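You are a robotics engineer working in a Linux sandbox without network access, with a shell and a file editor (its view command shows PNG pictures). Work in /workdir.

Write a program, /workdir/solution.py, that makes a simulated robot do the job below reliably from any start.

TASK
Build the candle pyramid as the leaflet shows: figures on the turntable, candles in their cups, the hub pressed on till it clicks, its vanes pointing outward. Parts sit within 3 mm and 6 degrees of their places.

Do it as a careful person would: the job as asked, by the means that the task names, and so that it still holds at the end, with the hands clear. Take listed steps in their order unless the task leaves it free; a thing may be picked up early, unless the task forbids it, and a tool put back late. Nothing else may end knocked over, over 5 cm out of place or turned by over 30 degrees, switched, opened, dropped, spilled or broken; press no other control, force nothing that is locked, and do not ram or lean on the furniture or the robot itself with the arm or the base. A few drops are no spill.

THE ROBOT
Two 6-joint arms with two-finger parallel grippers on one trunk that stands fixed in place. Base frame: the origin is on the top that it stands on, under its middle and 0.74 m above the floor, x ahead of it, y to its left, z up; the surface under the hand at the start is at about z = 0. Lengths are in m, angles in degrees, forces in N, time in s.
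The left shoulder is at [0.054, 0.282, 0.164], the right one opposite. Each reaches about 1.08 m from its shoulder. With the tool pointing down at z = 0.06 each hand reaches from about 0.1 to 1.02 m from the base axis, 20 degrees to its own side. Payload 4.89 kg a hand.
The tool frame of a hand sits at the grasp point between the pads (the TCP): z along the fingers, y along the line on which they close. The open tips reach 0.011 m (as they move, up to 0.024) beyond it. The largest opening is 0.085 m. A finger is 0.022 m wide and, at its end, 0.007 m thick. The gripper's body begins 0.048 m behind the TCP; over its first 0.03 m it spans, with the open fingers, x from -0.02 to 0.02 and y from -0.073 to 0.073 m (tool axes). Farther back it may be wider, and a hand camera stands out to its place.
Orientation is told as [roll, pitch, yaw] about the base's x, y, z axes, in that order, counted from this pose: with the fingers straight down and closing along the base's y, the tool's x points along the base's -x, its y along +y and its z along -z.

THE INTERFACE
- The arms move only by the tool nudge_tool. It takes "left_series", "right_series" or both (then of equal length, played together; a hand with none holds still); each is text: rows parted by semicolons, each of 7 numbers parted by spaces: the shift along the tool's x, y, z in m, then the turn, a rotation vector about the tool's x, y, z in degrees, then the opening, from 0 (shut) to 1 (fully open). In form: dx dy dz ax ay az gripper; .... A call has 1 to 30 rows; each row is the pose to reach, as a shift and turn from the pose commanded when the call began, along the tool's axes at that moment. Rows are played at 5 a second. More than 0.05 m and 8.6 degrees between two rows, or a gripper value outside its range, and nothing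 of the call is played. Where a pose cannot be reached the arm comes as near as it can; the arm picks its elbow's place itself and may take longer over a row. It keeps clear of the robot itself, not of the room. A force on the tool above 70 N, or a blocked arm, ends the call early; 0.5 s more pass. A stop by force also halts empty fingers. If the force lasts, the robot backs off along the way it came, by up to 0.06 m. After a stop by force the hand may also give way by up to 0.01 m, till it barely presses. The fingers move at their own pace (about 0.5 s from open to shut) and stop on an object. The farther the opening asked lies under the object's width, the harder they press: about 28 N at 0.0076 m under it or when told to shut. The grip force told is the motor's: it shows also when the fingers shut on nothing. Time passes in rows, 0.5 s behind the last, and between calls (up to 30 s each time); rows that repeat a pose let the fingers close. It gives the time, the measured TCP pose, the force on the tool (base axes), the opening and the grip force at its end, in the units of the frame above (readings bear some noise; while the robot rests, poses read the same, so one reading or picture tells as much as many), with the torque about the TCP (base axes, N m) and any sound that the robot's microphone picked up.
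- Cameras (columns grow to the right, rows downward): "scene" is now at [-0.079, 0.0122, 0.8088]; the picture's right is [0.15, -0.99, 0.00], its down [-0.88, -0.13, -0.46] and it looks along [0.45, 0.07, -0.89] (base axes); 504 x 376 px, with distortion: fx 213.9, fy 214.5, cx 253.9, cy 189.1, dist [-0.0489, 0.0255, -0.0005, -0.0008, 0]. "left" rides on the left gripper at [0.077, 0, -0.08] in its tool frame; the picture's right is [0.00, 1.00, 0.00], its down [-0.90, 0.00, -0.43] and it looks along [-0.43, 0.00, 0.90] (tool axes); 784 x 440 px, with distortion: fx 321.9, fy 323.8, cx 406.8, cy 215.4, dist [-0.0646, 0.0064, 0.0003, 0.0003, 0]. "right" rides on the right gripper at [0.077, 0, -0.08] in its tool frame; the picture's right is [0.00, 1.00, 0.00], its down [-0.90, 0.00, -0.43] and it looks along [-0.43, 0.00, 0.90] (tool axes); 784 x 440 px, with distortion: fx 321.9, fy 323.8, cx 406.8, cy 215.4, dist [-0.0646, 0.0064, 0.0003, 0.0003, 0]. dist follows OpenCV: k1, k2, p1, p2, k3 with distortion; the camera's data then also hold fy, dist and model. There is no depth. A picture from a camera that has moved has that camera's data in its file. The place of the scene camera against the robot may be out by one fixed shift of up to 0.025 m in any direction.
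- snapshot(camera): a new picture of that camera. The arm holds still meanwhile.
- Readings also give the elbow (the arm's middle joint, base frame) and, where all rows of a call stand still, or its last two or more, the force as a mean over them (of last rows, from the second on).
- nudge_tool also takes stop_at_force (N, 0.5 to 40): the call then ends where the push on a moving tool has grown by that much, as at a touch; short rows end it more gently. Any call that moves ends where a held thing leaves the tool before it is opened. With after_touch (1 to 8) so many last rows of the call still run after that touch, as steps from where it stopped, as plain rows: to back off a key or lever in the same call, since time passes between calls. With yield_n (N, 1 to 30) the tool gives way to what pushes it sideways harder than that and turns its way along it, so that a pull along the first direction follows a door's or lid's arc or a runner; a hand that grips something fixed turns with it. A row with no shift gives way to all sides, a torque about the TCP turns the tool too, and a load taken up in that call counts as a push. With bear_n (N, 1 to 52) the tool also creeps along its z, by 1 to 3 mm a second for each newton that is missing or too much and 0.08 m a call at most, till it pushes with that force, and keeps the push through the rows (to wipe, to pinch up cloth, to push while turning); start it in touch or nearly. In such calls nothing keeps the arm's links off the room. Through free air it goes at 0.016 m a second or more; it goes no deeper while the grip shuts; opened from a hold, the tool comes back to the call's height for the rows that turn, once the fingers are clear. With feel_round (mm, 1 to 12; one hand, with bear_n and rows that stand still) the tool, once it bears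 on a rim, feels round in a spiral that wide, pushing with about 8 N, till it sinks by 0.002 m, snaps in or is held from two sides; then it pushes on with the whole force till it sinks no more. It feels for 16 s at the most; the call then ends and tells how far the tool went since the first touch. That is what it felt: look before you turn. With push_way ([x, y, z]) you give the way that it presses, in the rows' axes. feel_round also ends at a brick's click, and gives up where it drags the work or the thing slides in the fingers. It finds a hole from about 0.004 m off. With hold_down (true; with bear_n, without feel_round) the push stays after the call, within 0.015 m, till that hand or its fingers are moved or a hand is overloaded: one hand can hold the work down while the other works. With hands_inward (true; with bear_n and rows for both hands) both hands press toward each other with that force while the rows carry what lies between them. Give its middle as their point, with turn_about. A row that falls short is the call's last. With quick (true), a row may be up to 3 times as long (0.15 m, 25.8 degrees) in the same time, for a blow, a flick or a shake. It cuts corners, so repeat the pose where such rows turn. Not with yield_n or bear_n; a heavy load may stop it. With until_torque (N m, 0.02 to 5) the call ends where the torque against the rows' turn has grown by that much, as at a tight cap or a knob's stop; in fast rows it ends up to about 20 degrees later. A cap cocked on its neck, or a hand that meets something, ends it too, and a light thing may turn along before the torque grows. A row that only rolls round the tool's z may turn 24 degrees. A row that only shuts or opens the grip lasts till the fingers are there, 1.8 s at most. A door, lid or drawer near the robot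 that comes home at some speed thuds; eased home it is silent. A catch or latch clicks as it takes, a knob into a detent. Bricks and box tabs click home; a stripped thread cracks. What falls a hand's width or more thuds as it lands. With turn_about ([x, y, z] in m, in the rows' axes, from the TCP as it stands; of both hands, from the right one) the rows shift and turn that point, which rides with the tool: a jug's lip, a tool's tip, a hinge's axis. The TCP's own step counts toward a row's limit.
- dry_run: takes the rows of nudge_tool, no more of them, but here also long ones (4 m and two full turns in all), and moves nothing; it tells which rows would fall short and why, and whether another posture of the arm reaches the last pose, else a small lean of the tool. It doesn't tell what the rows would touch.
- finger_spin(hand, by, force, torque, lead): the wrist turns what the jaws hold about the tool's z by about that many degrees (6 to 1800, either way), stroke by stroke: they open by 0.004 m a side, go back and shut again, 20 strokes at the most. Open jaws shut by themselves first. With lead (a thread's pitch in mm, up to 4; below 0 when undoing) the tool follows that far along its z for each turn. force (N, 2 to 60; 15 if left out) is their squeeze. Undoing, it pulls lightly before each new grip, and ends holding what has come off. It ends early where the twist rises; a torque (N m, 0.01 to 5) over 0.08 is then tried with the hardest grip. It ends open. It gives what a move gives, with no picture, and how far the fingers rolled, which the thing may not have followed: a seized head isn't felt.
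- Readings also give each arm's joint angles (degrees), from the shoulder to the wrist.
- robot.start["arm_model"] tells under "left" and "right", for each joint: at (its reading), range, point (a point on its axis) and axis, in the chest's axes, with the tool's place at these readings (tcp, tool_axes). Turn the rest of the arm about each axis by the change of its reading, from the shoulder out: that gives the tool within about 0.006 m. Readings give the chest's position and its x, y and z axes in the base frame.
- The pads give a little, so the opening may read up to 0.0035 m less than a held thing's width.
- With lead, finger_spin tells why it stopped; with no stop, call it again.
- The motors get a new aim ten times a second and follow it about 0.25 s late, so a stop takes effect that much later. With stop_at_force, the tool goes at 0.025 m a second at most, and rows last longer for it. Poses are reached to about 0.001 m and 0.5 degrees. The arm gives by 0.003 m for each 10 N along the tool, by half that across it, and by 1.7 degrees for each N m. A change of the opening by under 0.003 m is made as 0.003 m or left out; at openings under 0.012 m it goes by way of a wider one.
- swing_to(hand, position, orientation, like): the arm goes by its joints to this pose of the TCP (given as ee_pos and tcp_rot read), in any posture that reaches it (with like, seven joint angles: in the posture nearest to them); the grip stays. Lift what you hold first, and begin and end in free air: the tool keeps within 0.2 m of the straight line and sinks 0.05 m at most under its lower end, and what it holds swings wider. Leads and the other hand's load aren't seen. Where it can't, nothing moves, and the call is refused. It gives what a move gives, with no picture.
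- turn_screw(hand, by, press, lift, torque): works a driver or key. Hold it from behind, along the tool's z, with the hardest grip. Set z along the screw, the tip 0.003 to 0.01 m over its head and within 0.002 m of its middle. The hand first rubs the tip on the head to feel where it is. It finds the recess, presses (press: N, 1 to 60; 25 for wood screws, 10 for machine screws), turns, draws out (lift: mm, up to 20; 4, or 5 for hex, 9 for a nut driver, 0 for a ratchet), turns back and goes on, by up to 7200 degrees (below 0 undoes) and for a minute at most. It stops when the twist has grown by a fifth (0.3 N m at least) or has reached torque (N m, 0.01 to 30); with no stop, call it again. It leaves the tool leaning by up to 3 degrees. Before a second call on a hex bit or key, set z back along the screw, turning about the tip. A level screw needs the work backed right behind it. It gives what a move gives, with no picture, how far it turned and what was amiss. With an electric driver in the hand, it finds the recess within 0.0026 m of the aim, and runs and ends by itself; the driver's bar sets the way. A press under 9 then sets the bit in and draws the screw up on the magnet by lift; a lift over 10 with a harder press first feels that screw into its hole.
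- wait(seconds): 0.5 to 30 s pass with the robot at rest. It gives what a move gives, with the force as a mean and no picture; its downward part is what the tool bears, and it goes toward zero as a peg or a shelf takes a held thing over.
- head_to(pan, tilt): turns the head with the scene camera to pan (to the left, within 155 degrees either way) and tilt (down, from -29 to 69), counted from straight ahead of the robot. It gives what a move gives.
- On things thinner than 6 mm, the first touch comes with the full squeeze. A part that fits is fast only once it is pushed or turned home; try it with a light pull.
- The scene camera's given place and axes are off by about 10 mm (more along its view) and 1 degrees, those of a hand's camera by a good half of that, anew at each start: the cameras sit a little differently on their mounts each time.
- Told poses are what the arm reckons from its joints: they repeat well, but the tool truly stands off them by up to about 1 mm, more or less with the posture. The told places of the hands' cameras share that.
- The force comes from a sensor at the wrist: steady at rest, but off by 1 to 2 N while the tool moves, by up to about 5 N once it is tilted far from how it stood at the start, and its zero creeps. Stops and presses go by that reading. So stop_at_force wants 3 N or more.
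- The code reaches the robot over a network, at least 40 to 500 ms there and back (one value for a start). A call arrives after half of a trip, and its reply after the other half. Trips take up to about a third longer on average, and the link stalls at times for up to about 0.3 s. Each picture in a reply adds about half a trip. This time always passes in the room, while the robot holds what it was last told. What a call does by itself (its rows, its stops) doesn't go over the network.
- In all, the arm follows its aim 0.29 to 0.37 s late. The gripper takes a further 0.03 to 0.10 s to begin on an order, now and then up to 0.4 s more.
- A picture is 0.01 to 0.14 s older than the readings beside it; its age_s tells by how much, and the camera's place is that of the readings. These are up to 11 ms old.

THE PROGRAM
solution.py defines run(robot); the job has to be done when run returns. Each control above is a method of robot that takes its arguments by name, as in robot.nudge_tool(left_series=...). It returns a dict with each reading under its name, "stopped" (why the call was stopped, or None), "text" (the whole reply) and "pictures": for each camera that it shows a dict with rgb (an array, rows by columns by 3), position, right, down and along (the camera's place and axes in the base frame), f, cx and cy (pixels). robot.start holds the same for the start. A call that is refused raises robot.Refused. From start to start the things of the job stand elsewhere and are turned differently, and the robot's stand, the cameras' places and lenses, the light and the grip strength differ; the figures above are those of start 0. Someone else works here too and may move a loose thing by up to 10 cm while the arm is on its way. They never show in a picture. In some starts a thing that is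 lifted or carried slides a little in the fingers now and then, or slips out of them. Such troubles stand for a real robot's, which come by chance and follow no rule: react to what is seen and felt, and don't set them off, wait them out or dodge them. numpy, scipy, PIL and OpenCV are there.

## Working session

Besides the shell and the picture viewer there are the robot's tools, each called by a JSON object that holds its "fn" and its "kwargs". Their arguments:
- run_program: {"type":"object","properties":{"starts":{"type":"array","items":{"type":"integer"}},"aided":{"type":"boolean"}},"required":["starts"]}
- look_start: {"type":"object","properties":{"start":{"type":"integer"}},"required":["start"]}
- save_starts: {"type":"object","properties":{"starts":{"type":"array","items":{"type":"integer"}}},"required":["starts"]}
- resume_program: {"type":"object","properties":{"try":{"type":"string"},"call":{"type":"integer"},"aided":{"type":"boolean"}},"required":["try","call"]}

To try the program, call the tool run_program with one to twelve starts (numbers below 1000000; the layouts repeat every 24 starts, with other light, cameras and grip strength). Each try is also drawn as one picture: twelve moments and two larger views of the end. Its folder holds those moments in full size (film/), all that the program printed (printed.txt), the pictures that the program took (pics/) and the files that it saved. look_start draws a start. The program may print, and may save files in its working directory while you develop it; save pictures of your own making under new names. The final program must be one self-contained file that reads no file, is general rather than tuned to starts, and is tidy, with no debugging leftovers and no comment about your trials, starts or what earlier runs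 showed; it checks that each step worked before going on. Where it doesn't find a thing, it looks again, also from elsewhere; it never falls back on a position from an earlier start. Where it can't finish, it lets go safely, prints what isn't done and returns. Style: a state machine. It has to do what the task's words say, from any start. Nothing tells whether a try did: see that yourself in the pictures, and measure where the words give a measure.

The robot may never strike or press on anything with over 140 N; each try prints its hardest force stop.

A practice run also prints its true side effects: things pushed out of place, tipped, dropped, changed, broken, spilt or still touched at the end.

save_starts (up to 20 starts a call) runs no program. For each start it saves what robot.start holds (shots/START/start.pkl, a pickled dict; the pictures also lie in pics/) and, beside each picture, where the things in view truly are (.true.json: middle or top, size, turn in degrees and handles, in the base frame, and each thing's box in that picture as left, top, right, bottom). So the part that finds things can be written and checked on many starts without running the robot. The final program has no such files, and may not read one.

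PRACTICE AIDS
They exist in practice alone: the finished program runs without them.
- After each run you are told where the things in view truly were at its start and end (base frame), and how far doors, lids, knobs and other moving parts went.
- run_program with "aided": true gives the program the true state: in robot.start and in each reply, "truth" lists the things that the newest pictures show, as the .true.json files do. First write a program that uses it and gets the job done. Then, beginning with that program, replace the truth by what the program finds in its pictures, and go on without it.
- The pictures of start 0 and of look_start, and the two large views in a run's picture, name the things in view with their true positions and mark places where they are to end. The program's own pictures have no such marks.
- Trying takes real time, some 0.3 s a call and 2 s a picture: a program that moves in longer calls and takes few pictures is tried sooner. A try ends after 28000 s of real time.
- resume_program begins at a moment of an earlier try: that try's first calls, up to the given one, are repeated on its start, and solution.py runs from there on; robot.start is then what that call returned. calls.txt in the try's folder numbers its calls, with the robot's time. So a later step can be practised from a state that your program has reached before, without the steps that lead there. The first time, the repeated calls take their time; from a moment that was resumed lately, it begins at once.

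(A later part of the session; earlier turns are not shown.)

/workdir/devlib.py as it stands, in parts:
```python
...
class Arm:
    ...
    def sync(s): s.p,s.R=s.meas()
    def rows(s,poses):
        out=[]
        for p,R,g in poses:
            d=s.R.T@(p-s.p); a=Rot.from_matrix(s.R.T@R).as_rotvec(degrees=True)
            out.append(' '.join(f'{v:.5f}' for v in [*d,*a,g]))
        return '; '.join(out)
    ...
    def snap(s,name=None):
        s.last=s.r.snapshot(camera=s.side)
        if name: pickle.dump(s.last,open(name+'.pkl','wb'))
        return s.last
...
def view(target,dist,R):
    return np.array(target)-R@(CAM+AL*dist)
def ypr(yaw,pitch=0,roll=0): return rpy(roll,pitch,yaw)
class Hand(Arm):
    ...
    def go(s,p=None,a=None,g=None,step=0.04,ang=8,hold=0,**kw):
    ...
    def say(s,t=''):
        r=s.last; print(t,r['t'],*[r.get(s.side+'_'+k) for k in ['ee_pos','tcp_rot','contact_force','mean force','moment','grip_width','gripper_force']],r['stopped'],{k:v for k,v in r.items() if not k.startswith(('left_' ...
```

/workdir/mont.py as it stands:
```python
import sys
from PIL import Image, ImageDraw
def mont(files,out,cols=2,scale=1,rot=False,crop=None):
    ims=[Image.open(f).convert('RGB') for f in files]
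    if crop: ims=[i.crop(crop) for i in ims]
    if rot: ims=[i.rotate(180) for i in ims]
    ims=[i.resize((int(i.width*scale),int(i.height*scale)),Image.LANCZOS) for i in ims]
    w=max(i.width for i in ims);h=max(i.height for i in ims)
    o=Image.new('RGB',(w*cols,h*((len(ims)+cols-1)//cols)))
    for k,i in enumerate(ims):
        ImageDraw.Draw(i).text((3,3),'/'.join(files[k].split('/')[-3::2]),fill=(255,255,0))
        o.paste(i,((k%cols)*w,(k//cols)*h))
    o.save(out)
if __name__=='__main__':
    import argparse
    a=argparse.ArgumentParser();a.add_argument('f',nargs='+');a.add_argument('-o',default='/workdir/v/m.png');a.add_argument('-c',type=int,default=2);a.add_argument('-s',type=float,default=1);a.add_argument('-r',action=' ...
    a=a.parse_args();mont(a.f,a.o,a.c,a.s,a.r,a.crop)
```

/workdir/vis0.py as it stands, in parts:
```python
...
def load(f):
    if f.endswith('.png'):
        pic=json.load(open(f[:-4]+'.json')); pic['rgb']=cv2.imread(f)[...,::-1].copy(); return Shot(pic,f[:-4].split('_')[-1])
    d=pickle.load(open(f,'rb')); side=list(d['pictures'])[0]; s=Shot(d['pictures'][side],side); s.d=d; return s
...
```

View /workdir/v/a.png

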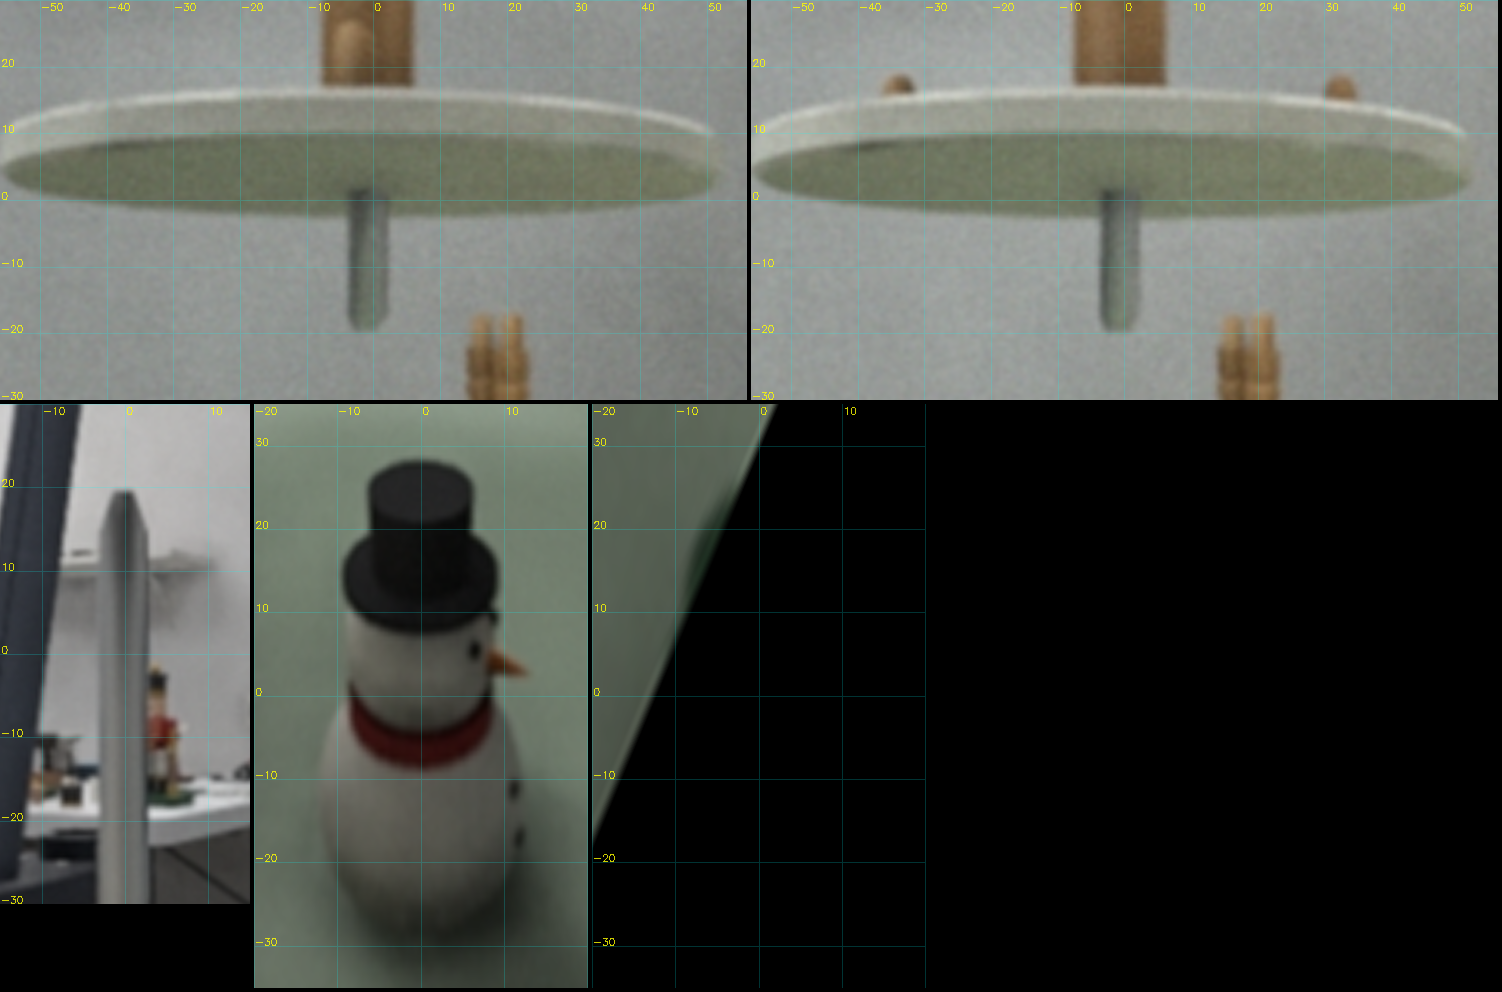

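View /workdir/v/b.png

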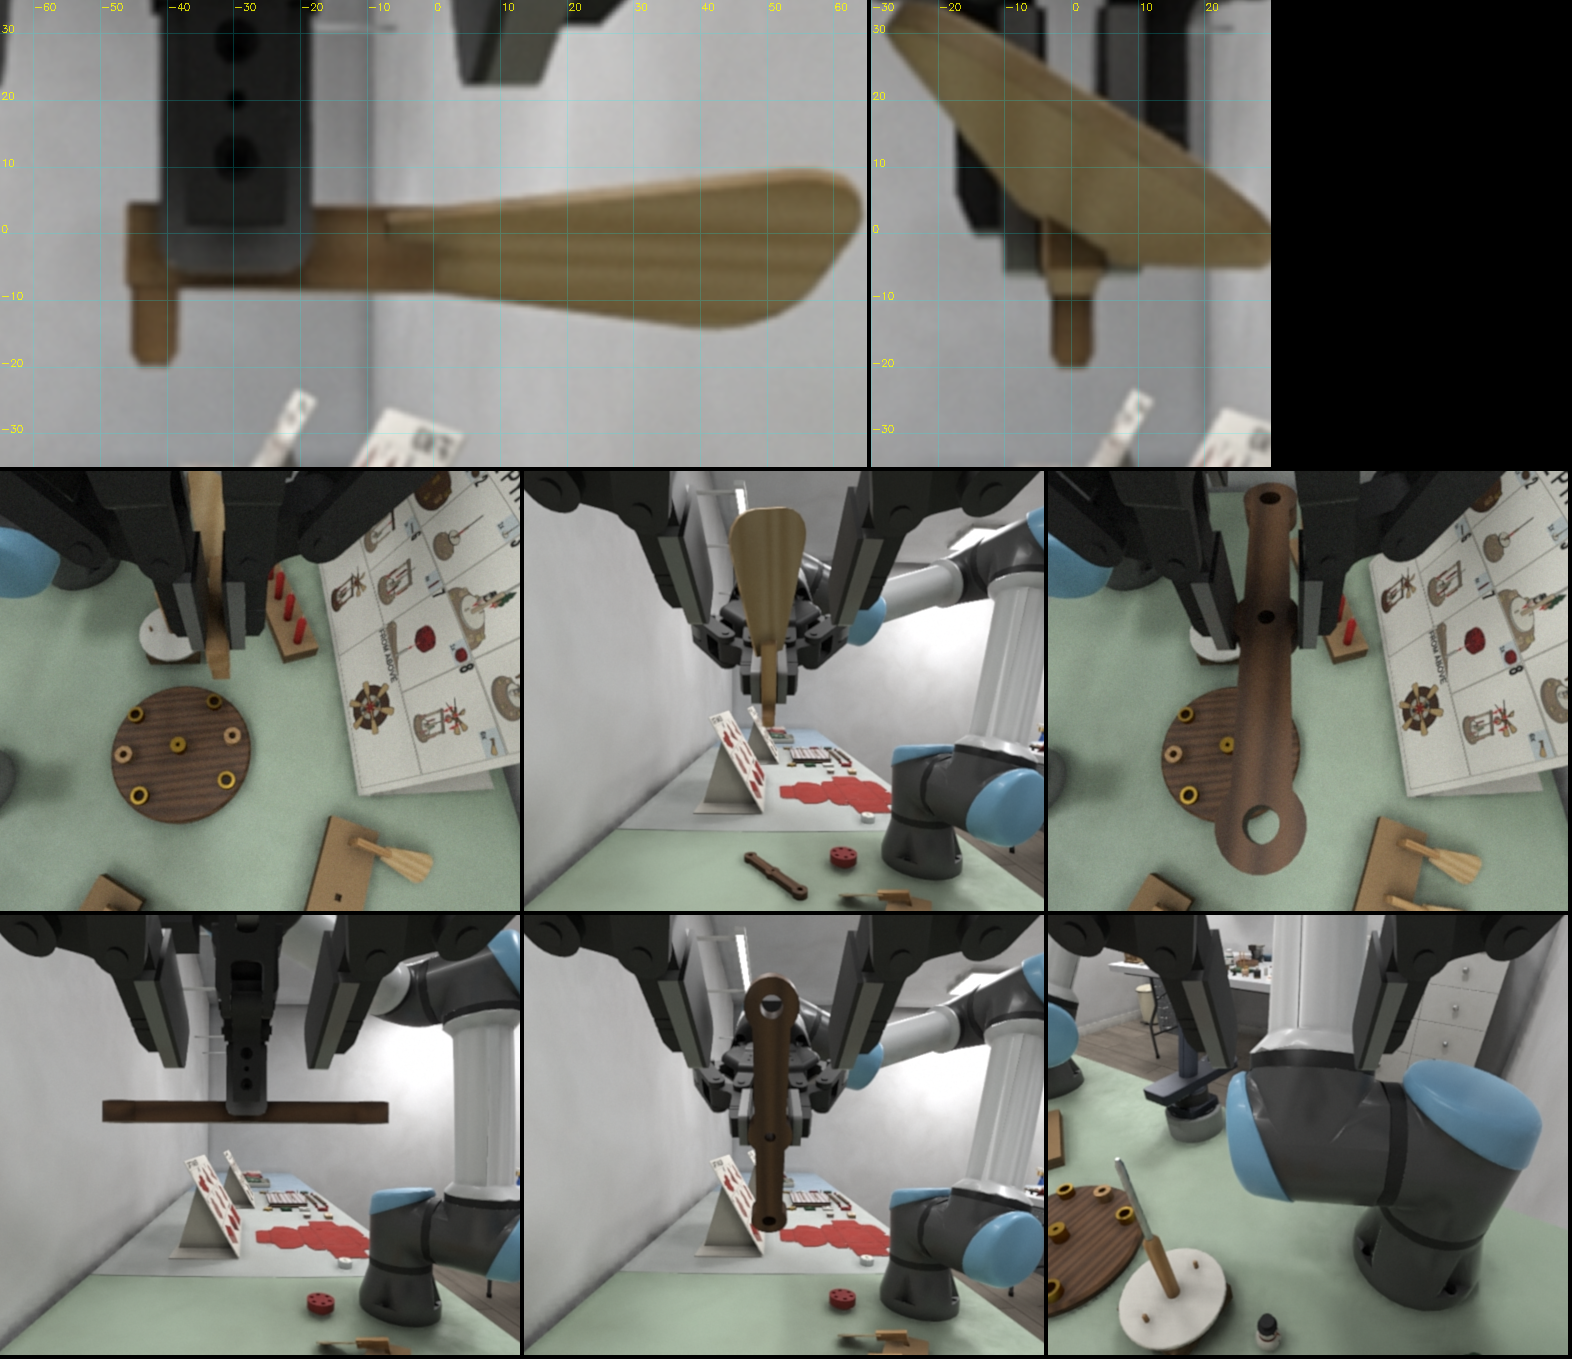

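```bash
cd /workdir && cat > solution.py <<'EOF'
import sys; sys.path.insert(0,'/workdir')
from devlib import *
def run(robot):
    L=Hand(robot,'left'); R=Hand(robot,'right')
    L.go([0.40,0.30,0.36]); R.go([0.35,-0.35,0.36])
    B=np.array([0.281,0.0449]); ya=9.6
    def at(r,a): return B+r*np.array([np.cos(np.radians(a+ya)),np.sin(np.radians(a+ya))])
    def tr(r,names): print('   TRUTH',[(t['name'],t['centre'],t['yaw'],t['tilt']) for t in r['truth'] if np.hypot(*(t['centre'][:2]-B))<0.11])
    def pick(H,p,a,g=0.4,z=0.42):
        H.go([p[0],p[1],0.36],a,g); H.go([p[0],p[1],p[2]+0.02]); H.go(p,hold=1); H.go(g=0,hold=3); H.say('pick')
        H.go([p[0],p[1],p[2]+0.04],step=0.01); H.go([p[0],p[1],z])
    def put(H,O,xy,zseat,depth,a,name,z=0.42,g=0.4,f=12):
        H.go([*xy,z],a); H.go([*xy,zseat+depth+0.004],hold=3); H.say(name); O.snap(name+'_0')
        H.go([*xy,zseat-0.004],step=0.002,stop_at_force=4); H.say('  touch')
        H.go(hold=7,bear_n=f); H.say('  bear'); H.sync(); tr(O.snap(name+'_1'),0)
        H.go(g=g,hold=2); H.say('  open'); H.go([*xy,0.36]);  tr(O.snap(name+'_2'),0)
    oa=[90,-45]
    R.go(view([*B,0.1],0.3,ypr(*oa)),oa)
    pick(L,[0.26,0.225,0.195],[0,0]); put(L,R,B,0.187+0.016,0.018,[9.6,0],'tt')
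    L.go([*B,0.205]); L.go(g=0,hold=3); L.say('regrip')
    for d in (0.001,0.003,0.006):
        L.go([B[0]+d,B[1],0.205],hold=3); L.say('side')
    tr(R.snap(),0)
    L.go([*B,0.205],hold=2); L.go(a=[30,0],hold=3); L.say('turned'); tr(R.snap(),0); L.go(a=[9.6,0],hold=3)
    L.go(g=0.4,hold=2); L.go([*B,0.36]); tr(R.snap(),0)
    pick(L,[0.403,0.387,0.17],[-74,0]); put(L,R,at(0.072,0),0.162+0.018,0.014,[-74,0],'post1')
    pick(L,[0.3905,0.431,0.17],[-74,0]); put(L,R,at(0.072,180),0.162+0.018,0.014,[-74,0],'post2')
    pick(L,[0.44,0.254,0.07],[-74,-25]); put(L,R,at(0.078,135),0.062+0.016,0.013,[-74,-25],'candle')
    oa=[-90,-55]
    L.go([0.35,0.35,0.36],[-90,0]); L.go(view([*B,0.17],0.25,ypr(*oa)),oa)
    R.go([0.35,-0.35,0.36],[0,0])
    pick(R,[0.353,-0.367,0.027],[-53,0]); put(R,L,B,0.027+0.175,0.042,[9.6,0],'bar',g=0.5)
    for y in range(-120,181,30):
        for pt in (-30,0,30):
            r=robot.dry_run(right_series=R.rows([(np.array([0.3,-0.4,0.36]),ypr(y/2),1),(np.array([0.2178,-0.4085,0.2]),ypr(y,pt),1),(np.array([0.2178,-0.4085,0.027]),ypr(y,pt),1)]))
            print(y,pt,r if y==0 else r['text'][:110])
EOF
```

```text
(no output)
```

{"fn": "run_program", "kwargs": {"starts": [0], "aided": true}}

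```text
start 0: the program ran to its end; ended at 168 s after 127 calls; force stops 0; side effects: none; picture: runs/008_start0/film.png
truly, at the start (base frame, m): pyramid base middle [0.281, 0.045, 0.017], turned 9.0 degrees; turntable middle [0.26, 0.225, 0.108], turned -90.0 degrees; snowman middle [0.237, 0.323, 0.023], turned -175.0 degrees; turned post middle [0.391, 0.431, 0.093], turned -74.0 degrees; turned post middle [0.403, 0.387, 0.093], turned -74.0 degrees; small candle middle [0.415, 0.343, 0.044], turned -74.0 degrees; small candle middle [0.428, 0.298, 0.044], turned -74.0 degrees; small candle middle [0.44, 0.254, 0.044], turned -74.0 degrees; small candle middle [0.452, 0.21, 0.044], turned -74.0 degrees; crossbar middle [0.353, -0.367, 0.006], turned -53.0 degrees; fan vane middle [0.256, -0.165, 0.018], turned -28.0 degrees; fan vane middle [0.228, -0.22, 0.018], turned -28.0 degrees; fan vane middle [0.199, -0.275, 0.018], turned -28.0 degrees; fan vane middle [0.542, -0.095, 0.018], turned -22.0 degrees; fan vane middle [0.519, -0.153, 0.018], turned -22.0 degrees; fan vane middle [0.496, -0.21, 0.018], turned -21.0 degrees
truly, at the end (base frame, m): pyramid base middle [0.281, 0.044, 0.017], turned 10.0 degrees; turntable middle [0.279, 0.044, 0.116], turned -77.0 degrees; turned fir middle [0.176, 0.497, 0.028], turned 179.0 degrees; snowman middle [0.237, 0.323, 0.023], turned -175.0 degrees; turned post middle [0.26, -0.077, 0.008], turned 50.0 degrees; turned post middle [0.35, 0.056, 0.101], turned -73.0 degrees; small candle middle [0.415, 0.343, 0.044], turned -74.0 degrees; small candle middle [0.428, 0.298, 0.044], turned -74.0 degrees; small candle middle [0.218, 0.089, 0.052], turned -74.0 degrees; small candle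 middle [0.452, 0.21, 0.044], turned -74.0 degrees; crossbar middle [0.277, 0.044, 0.17], turned 9.0 degrees; fan vane middle [0.256, -0.165, 0.018], turned -28.0 degrees; fan vane middle [0.228, -0.22, 0.018], turned -28.0 degrees; fan vane middle [0.199, -0.275, 0.018], turned -27.0 degrees; fan vane middle [0.542, -0.095, 0.018], turned -22.0 degrees; fan vane middle [0.519, -0.153, 0.018], turned -22.0 degrees
op_z': [-0.012, 0.048]}, {'name': 'fan vane', 'centre': [0.199, -0.275, 0.018], 'size': [0.106, 0.034, 0.029], 'yaw': -27.0, 'tilt': 15, 'foot_top_z': [-0.011, 0.047]}, {'name': 'fan vane', 'centre': [0.542, -0.095, 0.018], 'size': [0.106, 0.034, 0.029], 'yaw': -22.0, 'tilt': 17, 'foot_top_z': [-0.012, 0.048]}, {'name': 'fan vane', 'centre': [0.519, -0.153, 0.018], 'size': [0.106, 0.034, 0.029], 'yaw': -22.0, 'tilt': 16, 'foot_top_z': [-0.012, 0.048]}], 'pictures': {}}
30 -30 right hand would fall short: row 2, 3 (row 2: the arm would meet the robot's body; short by 0.103 m and 19.0 d
30 0 right hand would fall short: row 2, 3 (row 2: the arm would meet the robot's body; short by 0.03 m and 2.0 deg
30 30 every row is in reach
60 -30 right hand would fall short: row 2, 3 (row 2: the arm would meet the robot's body; short by 0.098 m and 23.0 d
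60 0 right hand would fall short: row 2, 3 (row 2: the arm would meet the robot's body; short by 0.03 m and 5.0 deg
60 30 right hand would fall short: row 3 (row 3: the arm would meet the robot's body; short by 0.009 m and 0.0 degre
90 -30 right hand would fall short: row 2, 3 (row 2: the arm would meet the robot's body; short by 0.063 m and 19.0 d
90 0 right hand would fall short: row 2, 3 (row 2: the arm would meet the robot's body; short by 0.028 m and 7.0 de
90 30 right hand would fall short: row 3 (row 3: the arm would meet the robot's body; short by 0.076 m and 0.0 degre
120 -30 right hand would fall short: row 2, 3 (row 2: the arm would meet the robot's body; short by 0.041 m and 15.0 d
120 0 right hand would fall short: row 2, 3 (row 2: the arm would meet the robot's body; short by 0.016 m and 5.0 de
120 30 right hand would fall short: row 3 (row 3: the arm would meet the robot's body; short by 0.135 m and 0.0 degre
150 -30 right hand would fall short: row 2, 3 (row 2: joint 6 at its end (1 is at the shoulder); short by 0.035 m and 
150 0 right hand would fall short: row 2, 3 (row 2: joint 6 at its end (1 is at the shoulder); short by 0.041 m and 
150 30 right hand would fall short: row 2, 3 (row 2: joint 6 at its end (1 is at the shoulder); short by 0.05 m and 2
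180 -30 right hand would fall short: row 2, 3 (row 2: joint 6 at its end (1 is at the shoulder); short by 0.066 m and 
180 0 right hand would fall short: row 2, 3 (row 2: joint 6 at its end (1 is at the shoulder); short by 0.083 m and 
180 30 right hand would fall short: row 2, 3 (row 2: joint 6 at its end (1 is at the shoulder); short by 0.097 m and
```

```bash
cd /workdir && cut -c1-420 runs/008_start0/printed.txt | head -58;  tail -n 33 runs/008_start0/printed.txt | sed -n '13,15p' | cut -c1-900
```

```text
pick 14.0 [0.2602, 0.2248, 0.1949] [0.0, 0.1, 0.1] [0.1, 0.1, 0.4] [0.12, 0.12, 0.4] [0.03, 0.0, 0.03] 0.006 26.3 None {}
tt 21.7 [0.2812, 0.0446, 0.2249] [0.2, -0.2, 9.4] [-0.6, 0.4, -0.3] [0.38, -0.16, -1.05] [-0.06, -0.1, 0.02] 0.006 26.2 None {}
STOP stopped in row 13 (left hand): the force on the tool changed by as much as was asked; the commanded pose now lies on the row's line, as far along as the tool got [0.281  0.0449 0.199 ] [0.2811 0.0444 0.2029]
 25.2 [0.2811, 0.0444, 0.2029] [0.1, -0.2, 9.4] [0.4, -0.4, -0.5] None [0.02, 0.03, 0.03] 0.006 26.4 stopped in row 13 (left hand): the force on the tool changed by as much as was asked; the commanded pose now lies on the row's line, as far along as the tool got {'stopped in row 13 (left hand)': "the force on the tool changed by as much as was asked; the commanded pose now lies on the row's line, as far along as the 
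  touch 25.2 [0.2811, 0.0444, 0.2029] [0.1, -0.2, 9.4] [0.4, -0.4, -0.5] None [0.02, 0.03, 0.03] 0.006 26.4 stopped in row 13 (left hand): the force on the tool changed by as much as was asked; the commanded pose now lies on the row's line, as far along as the tool got {'stopped in row 13 (left hand)': "the force on the tool changed by as much as was asked; the commanded pose now lies on the row's line, as far along 
  bear 27.7 [0.282, 0.0444, 0.2027] [0.0, -0.2, 9.4] [-0.1, 0.0, 11.8] [0.01, -0.15, 10.82] [0.03, 0.08, 0.02] 0.006 26.4 None {}
   TRUTH [('pyramid base', [0.281, 0.045, 0.017], 9.0, 0), ('turntable', [0.281, 0.045, 0.116], -81.0, 0)]
  open 29.6 [0.2808, 0.0444, 0.1986] [0.1, -0.2, 9.4] [0.3, 0.4, 0.7] [0.21, -0.08, 0.39] [-0.04, 0.04, 0.02] 0.034 0.1 None {}
   TRUTH [('pyramid base', [0.281, 0.045, 0.017], 9.0, 0), ('turntable', [0.281, 0.045, 0.116], -81.0, 0)]
regrip 34.7 [0.2796, 0.0455, 0.2007] [0.0, -0.1, 9.4] [0.4, -0.6, 0.1] [0.36, -0.41, -0.06] [-0.06, 0.06, 0.05] 0.006 25.9 None {}
side 36.2 [0.281, 0.0456, 0.2007] [0.0, 0.0, 9.4] [0.1, -1.0, 0.1] [-0.14, -0.86, 0.01] [-0.01, 0.14, 0.03] 0.006 26.1 None {}
side 37.8 [0.2829, 0.0458, 0.2008] [0.1, 0.0, 9.4] [-1.0, -0.7, -0.3] [-0.66, -0.89, -0.42] [-0.05, -0.02, 0.0] 0.006 26.1 None {}
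side 39.3 [0.2855, 0.0452, 0.2006] [0.2, 0.0, 9.4] [-1.1, -0.4, 0.3] [-1.18, -0.67, 0.13] [0.03, 0.04, 0.01] 0.006 26.3 None {}
   TRUTH [('pyramid base', [0.281, 0.045, 0.017], 9.0, 0), ('turntable', [0.285, 0.045, 0.116], -81.0, 2)]
turned 42.8 [0.2804, 0.0451, 0.2005] [0.0, 0.2, 30.3] [0.6, -0.3, 0.1] [0.68, -0.03, 0.31] [0.02, 0.08, 0.02] 0.006 26.6 None {}
   TRUTH [('pyramid base', [0.281, 0.045, 0.017], 9.0, 0), ('turntable', [0.281, 0.046, 0.116], -60.0, 0)]
   TRUTH [('pyramid base', [0.281, 0.045, 0.017], 9.0, 0), ('turntable', [0.281, 0.045, 0.116], -80.0, 0)]
pick 55.8 [0.4009, 0.3879, 0.1649] [-0.1, 0.0, -73.6] [0.7, 0.3, 0.3] [0.73, 0.19, 0.01] [0.02, -0.08, 0.03] 0.016 27.5 None {}
post1 64.7 [0.3505, 0.0575, 0.1933] [-0.2, 0.0, -73.6] [0.8, -0.4, 0.3] [0.96, -0.41, -0.32] [0.07, 0.09, 0.04] 0.016 27.6 None {}
  touch 68.1 [0.3513, 0.0578, 0.1729] [-0.2, 0.0, -73.6] [0.4, 0.3, 2.9] None [0.05, 0.07, 0.04] 0.016 28.0 None {}
  bear 70.4 [0.3518, 0.0569, 0.1728] [0.0, 0.0, -73.6] [0.1, 1.3, 12.0] [0.21, 1.12, 11.18] [0.06, 0.0, 0.03] 0.016 28.4 None {}
   TRUTH [('pyramid base', [0.281, 0.045, 0.017], 9.0, 0), ('turntable', [0.281, 0.045, 0.116], -80.0, 0), ('turned post', [0.352, 0.056, 0.101], -75.0, 0)]
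  open 72.3 [0.3512, 0.0577, 0.1682] [0.0, 0.0, -74.1] [-0.2, -0.3, 0.2] [0.0, -0.3, -0.08] [0.06, -0.04, 0.04] 0.0335 0.0 None {}
   TRUTH [('pyramid base', [0.281, 0.045, 0.017], 9.0, 0), ('turntable', [0.281, 0.045, 0.116], -80.0, 0), ('turned post', [0.352, 0.057, 0.101], -75.0, 0)]
pick 81.7 [0.3906, 0.4312, 0.1653] [0.0, 0.0, -74.1] [-0.2, -0.2, 0.4] [0.36, -0.09, 0.42] [0.04, -0.01, 0.0] 0.016 27.8 None {}
post2 90.9 [0.2094, 0.0343, 0.1942] [-0.4, 0.0, -74.1] [0.3, 0.0, -0.4] [0.57, -0.29, -0.77] [0.03, 0.03, 0.03] 0.016 27.8 None {}
STOP stopped in row 5 (left hand): the force on the tool changed by as much as was asked; the commanded pose now lies on the row's line, as far along as the tool got [0.21000829 0.03289265 0.176     ] [0.2095 0.0344 0.1893]
 92.8 [0.2095, 0.0344, 0.1893] [-0.4, 0.0, -74.1] [0.3, -0.1, 0.4] None [-0.01, 0.03, 0.05] 0.016 27.6 stopped in row 5 (left hand): the force on the tool changed by as much as was asked; the commanded pose now lies on the row's line, as far along as the tool got {'stopped in row 5 (left hand)': "the force on the tool changed by as much as was asked; the commanded pose now lies on the row's line, as far along as the 
  touch 92.8 [0.2095, 0.0344, 0.1893] [-0.4, 0.0, -74.1] [0.3, -0.1, 0.4] None [-0.01, 0.03, 0.05] 0.016 27.6 stopped in row 5 (left hand): the force on the tool changed by as much as was asked; the commanded pose now lies on the row's line, as far along as the tool got {'stopped in row 5 (left hand)': "the force on the tool changed by as much as was asked; the commanded pose now lies on the row's line, as far along 
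  bear 95.2 [0.2101, 0.0334, 0.1891] [-0.4, -0.1, -74.1] [-0.3, -0.1, 12.2] [0.15, -0.06, 11.09] [0.04, 0.11, 0.02] 0.016 27.9 None {}
   TRUTH [('pyramid base', [0.281, 0.045, 0.017], 9.0, 0), ('turntable', [0.281, 0.045, 0.116], -80.0, 0), ('turned post', [0.209, 0.033, 0.117], -74.0, 1), ('turned post', [0.352, 0.057, 0.101], -75.0, 0)]
  open 97.1 [0.2092, 0.0342, 0.1845] [-0.4, -0.1, -74.1] [0.0, 0.0, 0.2] [0.13, -0.08, -0.11] [0.02, -0.01, 0.04] 0.0335 0.1 None {}
   TRUTH [('pyramid base', [0.281, 0.045, 0.017], 9.0, 0), ('turntable', [0.281, 0.045, 0.116], -79.0, 0), ('turned post', [0.352, 0.057, 0.101], -75.0, 0)]
pick 106.5 [0.4399, 0.2546, 0.0674] [0.1, -25.1, -74.2] [0.0, -0.1, 1.1] [-0.19, -0.37, 0.96] [0.05, -0.01, 0.02] 0.014 28.1 None {}
candle 115.9 [0.2168, 0.0914, 0.0908] [0.3, -25.0, -74.2] [-0.5, -0.1, 0.2] [-0.02, -0.44, 0.09] [0.08, -0.06, 0.07] 0.014 27.5 None {}
STOP stopped in row 10 (left hand): the force on the tool changed by as much as was asked; the commanded pose now lies on the row's line, as far along as the tool got [0.21742003 0.09008393 0.074     ] [0.217  0.0912 0.0754]
 118.8 [0.217, 0.0912, 0.0754] [0.3, -25.0, -74.2] [-0.5, -0.4, 0.9] None [0.03, -0.07, 0.06] 0.014 27.9 stopped in row 10 (left hand): the force on the tool changed by as much as was asked; the commanded pose now lies on the row's line, as far along as the tool got {'stopped in row 10 (left hand)': "the force on the tool changed by as much as was asked; the commanded pose now lies on the row's line, as far along as 
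  touch 118.8 [0.217, 0.0912, 0.0754] [0.3, -25.0, -74.2] [-0.5, -0.4, 0.9] None [0.03, -0.07, 0.06] 0.014 27.9 stopped in row 10 (left hand): the force on the tool changed by as much as was asked; the commanded pose now lies on the row's line, as far along as the tool got {'stopped in row 10 (left hand)': "the force on the tool changed by as much as was asked; the commanded pose now lies on the row's line, as far al
  bear 121.2 [0.2171, 0.0895, 0.0753] [0.4, -24.8, -74.3] [-1.7, 4.0, 12.4] [-1.61, 3.42, 10.29] [0.22, 0.02, 0.04] 0.014 27.8 None {}
   TRUTH [('pyramid base', [0.281, 0.044, 0.017], 10.0, 0), ('turntable', [0.281, 0.044, 0.116], -79.0, 0), ('turned post', [0.352, 0.056, 0.101], -74.0, 0), ('small candle', [0.218, 0.089, 0.052], -74.0, 0)]
  open 123.1 [0.2172, 0.0895, 0.0719] [0.4, -24.8, -74.3] [0.2, -0.4, 0.5] [0.11, -0.3, 0.49] [0.11, 0.02, 0.05] 0.0335 0.0 None {}
   TRUTH [('pyramid base', [0.281, 0.044, 0.017], 10.0, 0), ('turntable', [0.281, 0.044, 0.116], -79.0, 0), ('turned post', [0.352, 0.056, 0.101], -74.0, 0), ('small candle', [0.218, 0.089, 0.052], -74.0, 0)]
pick 142.0 [0.3525, -0.3678, 0.0273] [-0.1, -0.1, -53.0] [0.0, 0.5, 0.4] [-0.14, 0.24, 0.54] [-0.07, 0.0, 0.02] 0.0248 27.5 None {}
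bar 151.6 [0.2809, 0.0443, 0.2482] [0.1, 0.2, 9.5] [-0.1, -0.3, 0.0] [0.02, 0.24, -0.53] [0.04, -0.04, -0.01] 0.0248 27.5 None {}
  touch 157.8 [0.2812, 0.0446, 0.1985] [0.1, 0.2, 9.5] [0.2, 0.1, 0.2] None [-0.01, 0.02, 0.01] 0.0248 28.2 None {}
STOP None [0.281  0.0449 0.198 ] [0.2813 0.0448 0.191 ]
 160.1 [0.2813, 0.0448, 0.191] [0.2, 0.0, 9.5] [-1.9, -0.5, 9.9] [-1.47, -0.23, 8.35] [-0.03, -0.05, -0.02] 0.0248 27.9 None {}
  bear 160.1 [0.2813, 0.0448, 0.191] [0.2, 0.0, 9.5] [-1.9, -0.5, 9.9] [-1.47, -0.23, 8.35] [-0.03, -0.05, -0.02] 0.0248 27.9 None {}
   TRUTH [('pyramid base', [0.281, 0.044, 0.017], 10.0, 0), ('turntable', [0.281, 0.044, 0.116], -79.0, 0), ('turned post', [0.352, 0.056, 0.101], -74.0, 0), ('small candle', [0.218, 0.089, 0.052], -74.0, 0), ('crossbar', [0.281, 0.045, 0.17], 9.0, 5)]
  open 162.7 [0.2808, 0.0448, 0.1911] [0.1, 0.4, 9.5] [-0.1, 0.1, 0.0] [-0.14, -0.1, 0.27] [-0.03, -0.04, -0.02] 0.0428 0.1 None {}
   TRUTH [('pyramid base', [0.281, 0.044, 0.017], 10.0, 0), ('turntable', [0.279, 0.044, 0.116], -77.0, 2), ('turned post', [0.35, 0.056, 0.101], -73.0, 2), ('small candle', [0.218, 0.089, 0.052], -74.0, 0), ('crossbar', [0.277, 0.044, 0.17], 9.0, 6)]
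-120 -30 right hand would fall short: row 3 (row 3: the arm would meet the robot's body; short by 0.009 m and 0.0 degre
-120 0 right hand would fall short: row 2, 3 (row 2: the arm would meet the robot's body; short by 0.03 m and 10.0 de
-120 30 right hand would fall short: row 2, 3 (row 2: the arm would meet the robot's body; short by 0.08 m and 30.0 de
-90 -30 right hand would fall short: row 3 (row 3: the arm would meet the robot's body; short by 0.076 m and 0.0 degre
-90 0 right hand would fall short: row 2, 3 (row 2: the arm would meet the robot's body; short by 0.024 m and 6.0 de
-90 30 right hand would fall short: row 2, 3 (row 2: the arm would meet the robot's body; short by 0.055 m and 17.0 d
-60 -30 right hand would fall short: row 3 (row 3: the arm would meet the robot's body; short by 0.168 m and 0.0 degre
0 -30 {'stopped': None, 'text': "right hand would fall short: row 2, 3 (row 2: the arm would meet the robot's body; short by 0.096 m and 16.0 degrees; no clear posture reaches the last pose from here)", 'right hand would fall short': "row 2, 3 (row 2: the arm would meet the robot's body; short by 0.096 m and 16.0 degrees; no clear posture reaches the last pose from here)", 'truth': [{'name': 'pyramid base', 'centre': [0.281, 0.044, 0.017], 'size': [0.192, 0.192, 0.034], 'yaw': 10.0, 'tilt': 0, 'foot_top_z': [0.0, 0.034]}, {'name': 'turntable', 'centre': [0.279, 0.044, 0.116], 'size': [0.104, 0.104, 0.2], 'yaw': -77.0, 'tilt': 2, 'foot_top_z': [0.014, 0.218]}, {'name': 'turned fir', 'centre': [0.176, 0.497, 0.028], 'size': [0.029, 0.029, 0.056], 'yaw': 179.0, 'tilt': 0, 'foot_top_z': [0.0, 0.056]}, {'name': 'snowman', 'centre': [0.237, 0.323, 0.023], 'size': [0.025, 0.025, 0.045], 'yaw': 
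0 0 {'stopped': None, 'text': "right hand would fall short: row 2, 3 (row 2: the arm would meet the robot's body; short by 0.028 m and 0.0 degrees; no clear posture reaches the last pose from here; it does with the tool turned by [-21.0, 21.0, 0.0] degrees about the base axes)", 'right hand would fall short': "row 2, 3 (row 2: the arm would meet the robot's body; short by 0.028 m and 0.0 degrees; no clear posture reaches the last pose from here; it does with the tool turned by [-21.0, 21.0, 0.0] degrees about the base axes)", 'truth': [{'name': 'pyramid base', 'centre': [0.281, 0.044, 0.017], 'size': [0.192, 0.192, 0.034], 'yaw': 10.0, 'tilt': 0, 'foot_top_z': [0.0, 0.034]}, {'name': 'turntable', 'centre': [0.279, 0.044, 0.116], 'size': [0.104, 0.104, 0.2], 'yaw': -77.0, 'tilt': 2, 'foot_top_z': [0.014, 0.218]}, {'name': 'turned fir', 'centre': [0.176, 0.497, 0.028], 'size': [0.029, 0.02
0 30 {'stopped': None, 'text': 'every row is in reach', 'every row is in reach': '', 'truth': [{'name': 'pyramid base', 'centre': [0.281, 0.044, 0.017], 'size': [0.192, 0.192, 0.034], 'yaw': 10.0, 'tilt': 0, 'foot_top_z': [0.0, 0.034]}, {'name': 'turntable', 'centre': [0.279, 0.044, 0.116], 'size': [0.104, 0.104, 0.2], 'yaw': -77.0, 'tilt': 2, 'foot_top_z': [0.014, 0.218]}, {'name': 'turned fir', 'centre': [0.176, 0.497, 0.028], 'size': [0.029, 0.029, 0.056], 'yaw': 179.0, 'tilt': 0, 'foot_top_z': [0.0, 0.056]}, {'name': 'snowman', 'centre': [0.237, 0.323, 0.023], 'size': [0.025, 0.025, 0.045], 'yaw': -175.0, 'tilt': 0, 'foot_top_z': [0.0, 0.045]}, {'name': 'turned post', 'centre': [0.26, -0.077, 0.008], 'size': [0.016, 0.016, 0.17], 'yaw': 50.0, 'tilt': 90, 'foot_top_z': [0.0, 0.016]}, {'name': 'turned post', 'centre': [0.35, 0.056, 0.101], 'size': [0.016, 0.016, 0.17], 'yaw': -73.0, 't
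```

```bash
cd /workdir && mkdir -p src
cat > src/a_geometry.py <<'EOF'
"""Builds the candle pyramid in the order of its leaflet.

The hand cameras are calibrated on the base's sockets. Parts are found by fitting
their outlines to the pictures. One hand carries a part while the other watches it
from the side; the part is lined up in both views, lowered by touch and checked.
Lengths are in metres unless a table says millimetres; poses are 4 x 4 matrices.
"""
import itertools

import cv2
import numpy as np
from scipy.spatial.transform import Rotation

MM = 0.001
UP = np.array([0.0, 0.0, 1.0])


# ---------------------------------------------------------------- poses

def shift(x=0.0, y=0.0, z=0.0):
    pose = np.eye(4)
    pose[:3, 3] = x, y, z
    return pose


def turn(axis, degrees):
    pose = np.eye(4)
    i, j = {"x": (1, 2), "y": (2, 0), "z": (0, 1)}[axis]
    c, s = np.cos(np.radians(degrees)), np.sin(np.radians(degrees))
    pose[i, i], pose[i, j], pose[j, i], pose[j, j] = c, -s, s, c
    return pose


def inverse(pose):
    return np.linalg.inv(pose)


def apply(pose, points):
    """Points (n, 3) carried by one pose or by a stack of poses."""
    return points @ np.swapaxes(pose[..., :3, :3], -1, -2) + pose[..., None, :3, 3]


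def point(pose, local):
    return pose[:3, :3] @ local + pose[:3, 3]


def length(vectors):
    return np.sqrt(np.einsum("...i,...i", vectors, vectors))


def unit(vectors):
    return vectors / (length(vectors)[..., None] + 1e-12)


def motion(step, pivot):
    """The motion(s) that turn about a pivot by step[3:] (radians) and shift by step[:3]."""
    step = np.asarray(step, float)
    rotation = Rotation.from_rotvec(step[..., 3:]).as_matrix()
    result = np.zeros(step.shape[:-1] + (4, 4))
    result[..., :3, :3] = rotation
    result[..., :3, 3] = step[..., :3] + pivot - rotation @ pivot
    result[..., 3, 3] = 1.0
    return result


def difference(start, end, local=np.zeros(3)):
    """The step that takes a point of one pose, and its axes, to the other pose."""
    rotation = Rotation.from_matrix(end[:3, :3] @ start[:3, :3].T).as_rotvec()
    return np.r_[point(end, local) - point(start, local), rotation]


def line(start, end, shares):
    """Poses at these shares of the straight way between two poses."""
    return motion(np.outer(shares, difference(start, end)), start[:3, 3]) @ start


def angle_between(a, b):
    return np.degrees(np.arccos(np.clip(np.sum(unit(a) * unit(b), -1), -1.0, 1.0)))


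def heading(pose):
    return np.degrees(np.arctan2(pose[1, 0], pose[0, 0]))


def aligned(pose, goal):
    """The goal's place and z axis, reached from a pose by the least turn."""
    axis = unit(np.cross(pose[:3, 2], goal[:3, 2]))
    swing = axis * np.radians(angle_between(pose[:3, 2], goal[:3, 2]))
    return motion(np.r_[goal[:3, 3] - pose[:3, 3], swing], pose[:3, 3]) @ pose


def spread(reach, step):
    count = int(round(reach / step))
    return np.arange(-count, count + 1) * step


TOOL_DOWN = np.diag([-1.0, 1.0, -1.0, 1.0])
CAMERA_IN_TOOL = shift(0.077, 0.0, -0.08) @ turn("y", -25.5) @ turn("z", 90)


def tool_pose(place, yaw=0.0, pitch=0.0):
    return shift(*place) @ turn("z", yaw) @ turn("y", pitch) @ TOOL_DOWN


def viewing_pose(target, distance, yaw, pitch):
    """The tool pose whose camera has the target in its middle."""
    pose = tool_pose(target, yaw, pitch)
    pose[:3, 3] -= pose[:3, :3] @ point(CAMERA_IN_TOOL, UP * distance)
    return pose


EOF
cat > src/d_kinematics.py <<'EOF'
# ---------------------------------------------------------------- kinematics

class Linkage:
    """One arm in its elbow-up posture. The left one is worked out as the right one's mirror image."""

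    def __init__(self, model, chest):
        used = [i for i, axis in enumerate(model["axis"]) if any(axis)]
        pivots = np.array(model["point"])[used] + chest
        across = unit(np.array(model["axis"][1]))
        links = np.diff(pivots, axis=0)
        flat = length(links - np.outer(links @ across, across))
        self.mirror = np.array([1.0, -np.sign(pivots[0, 1]), 1.0])
        self.foot = pivots[0] * self.mirror
        self.upper, self.fore, self.wrist = flat[1], flat[2], flat[4]
        self.offsets = np.abs((pivots - pivots[0]) @ across)
        self.hand = length(np.array(model["tcp"]) + chest - pivots[5])
        self.limits = np.radians(np.array(model["range"])[used] + [5.0, -5.0])
        self.limits[2, 0] = np.radians(20.0)
        self.limits[4] = np.radians([20.0, 160.0])

    @staticmethod
    def _axes(pan):
        zero = np.zeros_like(pan)
        return np.stack([np.cos(pan), np.sin(pan), zero], -1), np.stack([-np.sin(pan), np.cos(pan), zero], -1)

    def joints(self, poses):
        """Joint angles for a stack of tool poses, and which of the poses are in reach."""
        x, z, place = (poses[:, :3, k] * self.mirror for k in (0, 2, 3))
        centre = place - self.hand * z - self.foot
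        sine = self.offsets[5] / np.maximum(length(centre[:, :2]), 1e-6)
        pan = np.arctan2(centre[:, 1], centre[:, 0]) - np.arcsin(np.minimum(sine, 1.0))
        ahead, across = self._axes(pan)
        lean = np.sum(z * across, 1)
        normal = unit(across * lean[:, None] - z)
        out = np.cross(across, normal)
        dip = np.arctan2(np.sum(normal * ahead, 1), normal[:, 2])
        knuckle = centre - self.wrist * out
        far, high = np.sum(knuckle * ahead, 1), knuckle[:, 2]
        cosine = (far ** 2 + high ** 2 - self.upper ** 2 - self.fore ** 2) / (2 * self.upper * self.fore)
        elbow = np.arccos(np.clip(cosine, -1.0, 1.0))
        lift = np.arctan2(far, high) - np.arctan2(self.fore * np.sin(elbow), self.upper + self.fore * np.cos(elbow))
        roll = np.arctan2(np.sum(x * np.cross(out, z), 1), -np.sum(x * out, 1))
        angles = np.stack([pan, lift, elbow, lift + elbow - dip, np.arccos(np.clip(lean, -1.0, 1.0)), roll], 1)
        within = (angles > self.limits[:, 0]) & (angles < self.limits[:, 1])
        return angles, within.all(1) & (sine < 0.8)

    def _chain(self, angles):
        pan, lift, elbow, nod = angles.T[:4, :, None]
        ahead, across = self._axes(pan[:, 0])
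        bend = self.foot + self.upper * (ahead * np.sin(lift) + UP * np.cos(lift))
        knuckle = bend + self.fore * (ahead * np.sin(lift + elbow) + UP * np.cos(lift + elbow))
        dip = lift + elbow - nod
        return across, ahead * np.cos(dip) - UP * np.sin(dip), bend, knuckle

    def poses(self, angles):
        across, out, _, knuckle = self._chain(angles)
        swing, roll = angles.T[4:, :, None]
        z = across * np.cos(swing) - np.cross(out, across) * np.sin(swing)
        x = np.cross(out, z) * np.sin(roll) - out * np.cos(roll)
        place = knuckle + self.offsets[5] * across + self.wrist * out + self.hand * z
        x, z, place = x * self.mirror, z * self.mirror, place * self.mirror
        poses = np.tile(np.eye(4), (len(angles), 1, 1))
        poses[:, :3] = np.stack([x, np.cross(z, x), z, place], -1)
        return poses

    def capsules(self, angles):
        """(ends, other ends, radius) of the foot, shoulder, upper arm, elbow, forearm and two wrist links."""
        across, out, bend, knuckle = self._chain(angles)
        foot = np.broadcast_to(self.foot, bend.shape)
        upper, wrist = self.offsets[1] * across, knuckle + self.offsets[5] * across
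        links = [(foot - 0.15 * UP, foot + 0.02 * UP, 0.062),
                 (foot + 0.038 * across, foot + 0.158 * across, 0.06),
                 (foot + upper, bend + upper, 0.05),
                 (bend + 0.027 * across, bend + 0.147 * across, 0.058),
                 (bend, knuckle, 0.042),
                 (knuckle - 0.013 * across, wrist, 0.04),
                 (wrist - 0.01 * out, wrist + 0.11 * out, 0.04)]
        return [(a * self.mirror, b * self.mirror, radius) for a, b, radius in links]


def capsule_distance(points, a, b, radius):
    """Distances of points (k, n, 3) from one capsule, or from k capsules."""
    offset, axis = points - a[..., None, :], (b - a)[..., None, :]
    share = np.clip(np.sum(offset * axis, -1) / np.sum(axis * axis, -1), 0.0, 1.0)
    return length(offset - share[..., None] * axis) - radius


EOF
cat src/a_geometry.py src/d_kinematics.py > kin.py; cat > t.py <<'EOF'
from kin import *
import pickle,glob
np.set_printoptions(suppress=True,precision=4,linewidth=200)
st=pickle.load(open('shots/0/start.pkl','rb'))
print(CAMERA_IN_TOOL)
K={s:Linkage(st['arm_model'][s],np.array(st['chest position'])) for s in('left','right')}
print(vars(K['left']))
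for f in sorted(glob.glob('runs/005_start0/base_*.pkl'))[::2]:
    d=pickle.load(open(f,'rb')); side=list(d['pictures'])[0]; r=d[side+'_tcp_rot']
    T=shift(*d[side+'_ee_pos'])@turn('z',r[2])@turn('y',r[1])@turn('x',r[0])@TOOL_DOWN
    q,ok=K[side].joints(T[None]); print(side,ok,np.degrees(q[0])-np.delete(d[side+'_joint angles'],2),np.abs(K[side].poses(q)[0]-T).max())
EOF
python3 t.py
cat > solution.py <<'EOF'
import sys; sys.path.insert(0,'/workdir')
from devlib import *
import kin
def run(robot):
    L=Hand(robot,'left'); R=Hand(robot,'right')
    t=time.time()
    L.go([0.45,0.35,0.45],hold=3); R.go([0.45,-0.3,0.4],hold=3)
    st=robot.start; rng=np.random.default_rng(0); out=[]
    K={s:kin.Linkage(st['arm_model'][s],np.array(st['chest position'])) for s in('left','right')}
    def T(H):
        M=np.eye(4); M[:3,:3]=H.R; M[:3,3]=H.p; return M
    def probe(H,O,lo,hi,n,tag):
        k=K[H.side]; q0=k.joints(T(H)[None])[0][0]
        while n:
            g=kin.tool_pose(rng.uniform(lo,hi),rng.uniform(-180,180),rng.uniform(-50,50))
            q,ok=k.joints(g[None])
            if not ok[0]: continue
            s=1-(1-np.linspace(0,1,31)[1:])**1.8
            P=k.poses(q0+s[:,None]*(q[0]-q0))
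            try: r=robot.dry_run(**{H.side+'_series':H.rows([(p[:3,3],p[:3,:3],1) for p in P])})
            except robot.Refused as e: print(e); continue
            out.append((tag,H.side,P,T(O),r['text'])); n-=1
    probe(R,L,[0.1,-0.55,0.03],[0.3,-0.2,0.3],200,'own')
    probe(L,R,[0.1,0.2,0.03],[0.3,0.55,0.1],80,'own')
    probe(R,L,[-0.03,-0.15,0.03],[0.15,0.15,0.3],150,'pole')
    probe(R,L,[0.03,0.1,0.03],[0.3,0.4,0.3],100,'shoulder')
    L.go([0.33,0.08,0.3],[-90,-30],hold=3)
    probe(R,L,[0.25,-0.08,0.2],[0.42,0.08,0.38],150,'hands')
    pickle.dump(out,open('dry.pkl','wb')); print(time.time()-t)
EOF
```

```text
[[ 0.     -0.9026 -0.4305  0.077 ]
 [ 1.      0.      0.      0.    ]
 [ 0.     -0.4305  0.9026 -0.08  ]
 [ 0.      0.      0.      1.    ]]
{'mirror': array([ 1., -1.,  1.]), 'foot': array([ 0.06 , -0.42 ,  0.164]), 'upper': np.float64(0.4250516829747852), 'fore': np.float64(0.39193533904577216), 'wrist': np.float64(0.14135809106439462), 'offsets': array([0.   , 0.138, 0.007, 0.007, 0.134, 0.134]), 'hand': np.float64(0.1421), 'limits': array([[-2.8798,  2.8798],
       [-1.5708,  1.8675],
       [ 0.3491,  2.7751],
       [-1.0647,  4.6775],
       [ 0.3491,  2.7925],
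       [-2.9671,  2.9671]])}
left [ True] [ 2.7132 -0.4646 15.2251 15.2965 -1.0253  2.5339] 1.1218803663837207e-13
left [ True] [-0.0728  4.7577 14.1863 18.9501 -0.0066 -0.0728] 1.0630385460785874e-13
left [ True] [-0.0574  4.5716 14.0496 18.635  -0.0879  0.0428] 1.1246559239452836e-13
left [ True] [ 0.0166  7.8352 12.6516 20.5119  0.0662  0.0166] 1.0980105713542798e-13
left [False] [-0.9067  3.1503 14.331  17.4373 -0.082  -0.9228] 1.038613639536834e-13
right [ True] [-0.0216  6.0421 12.1692 18.2652 -0.0278  0.0786] 1.0872552858032236e-13
right [ True] [-0.0163  6.2388 12.1658 18.3898 -0.0067  0.0837] 1.0635936575909e-13
right [False] [-0.0568  3.7368 13.5547 17.2753 -0.0007  0.0432] 1.1000228505864129e-13
right [False] [-0.2764  6.1073 11.484  17.5145  0.0021 -0.3184] 1.0673406602990099e-13
```

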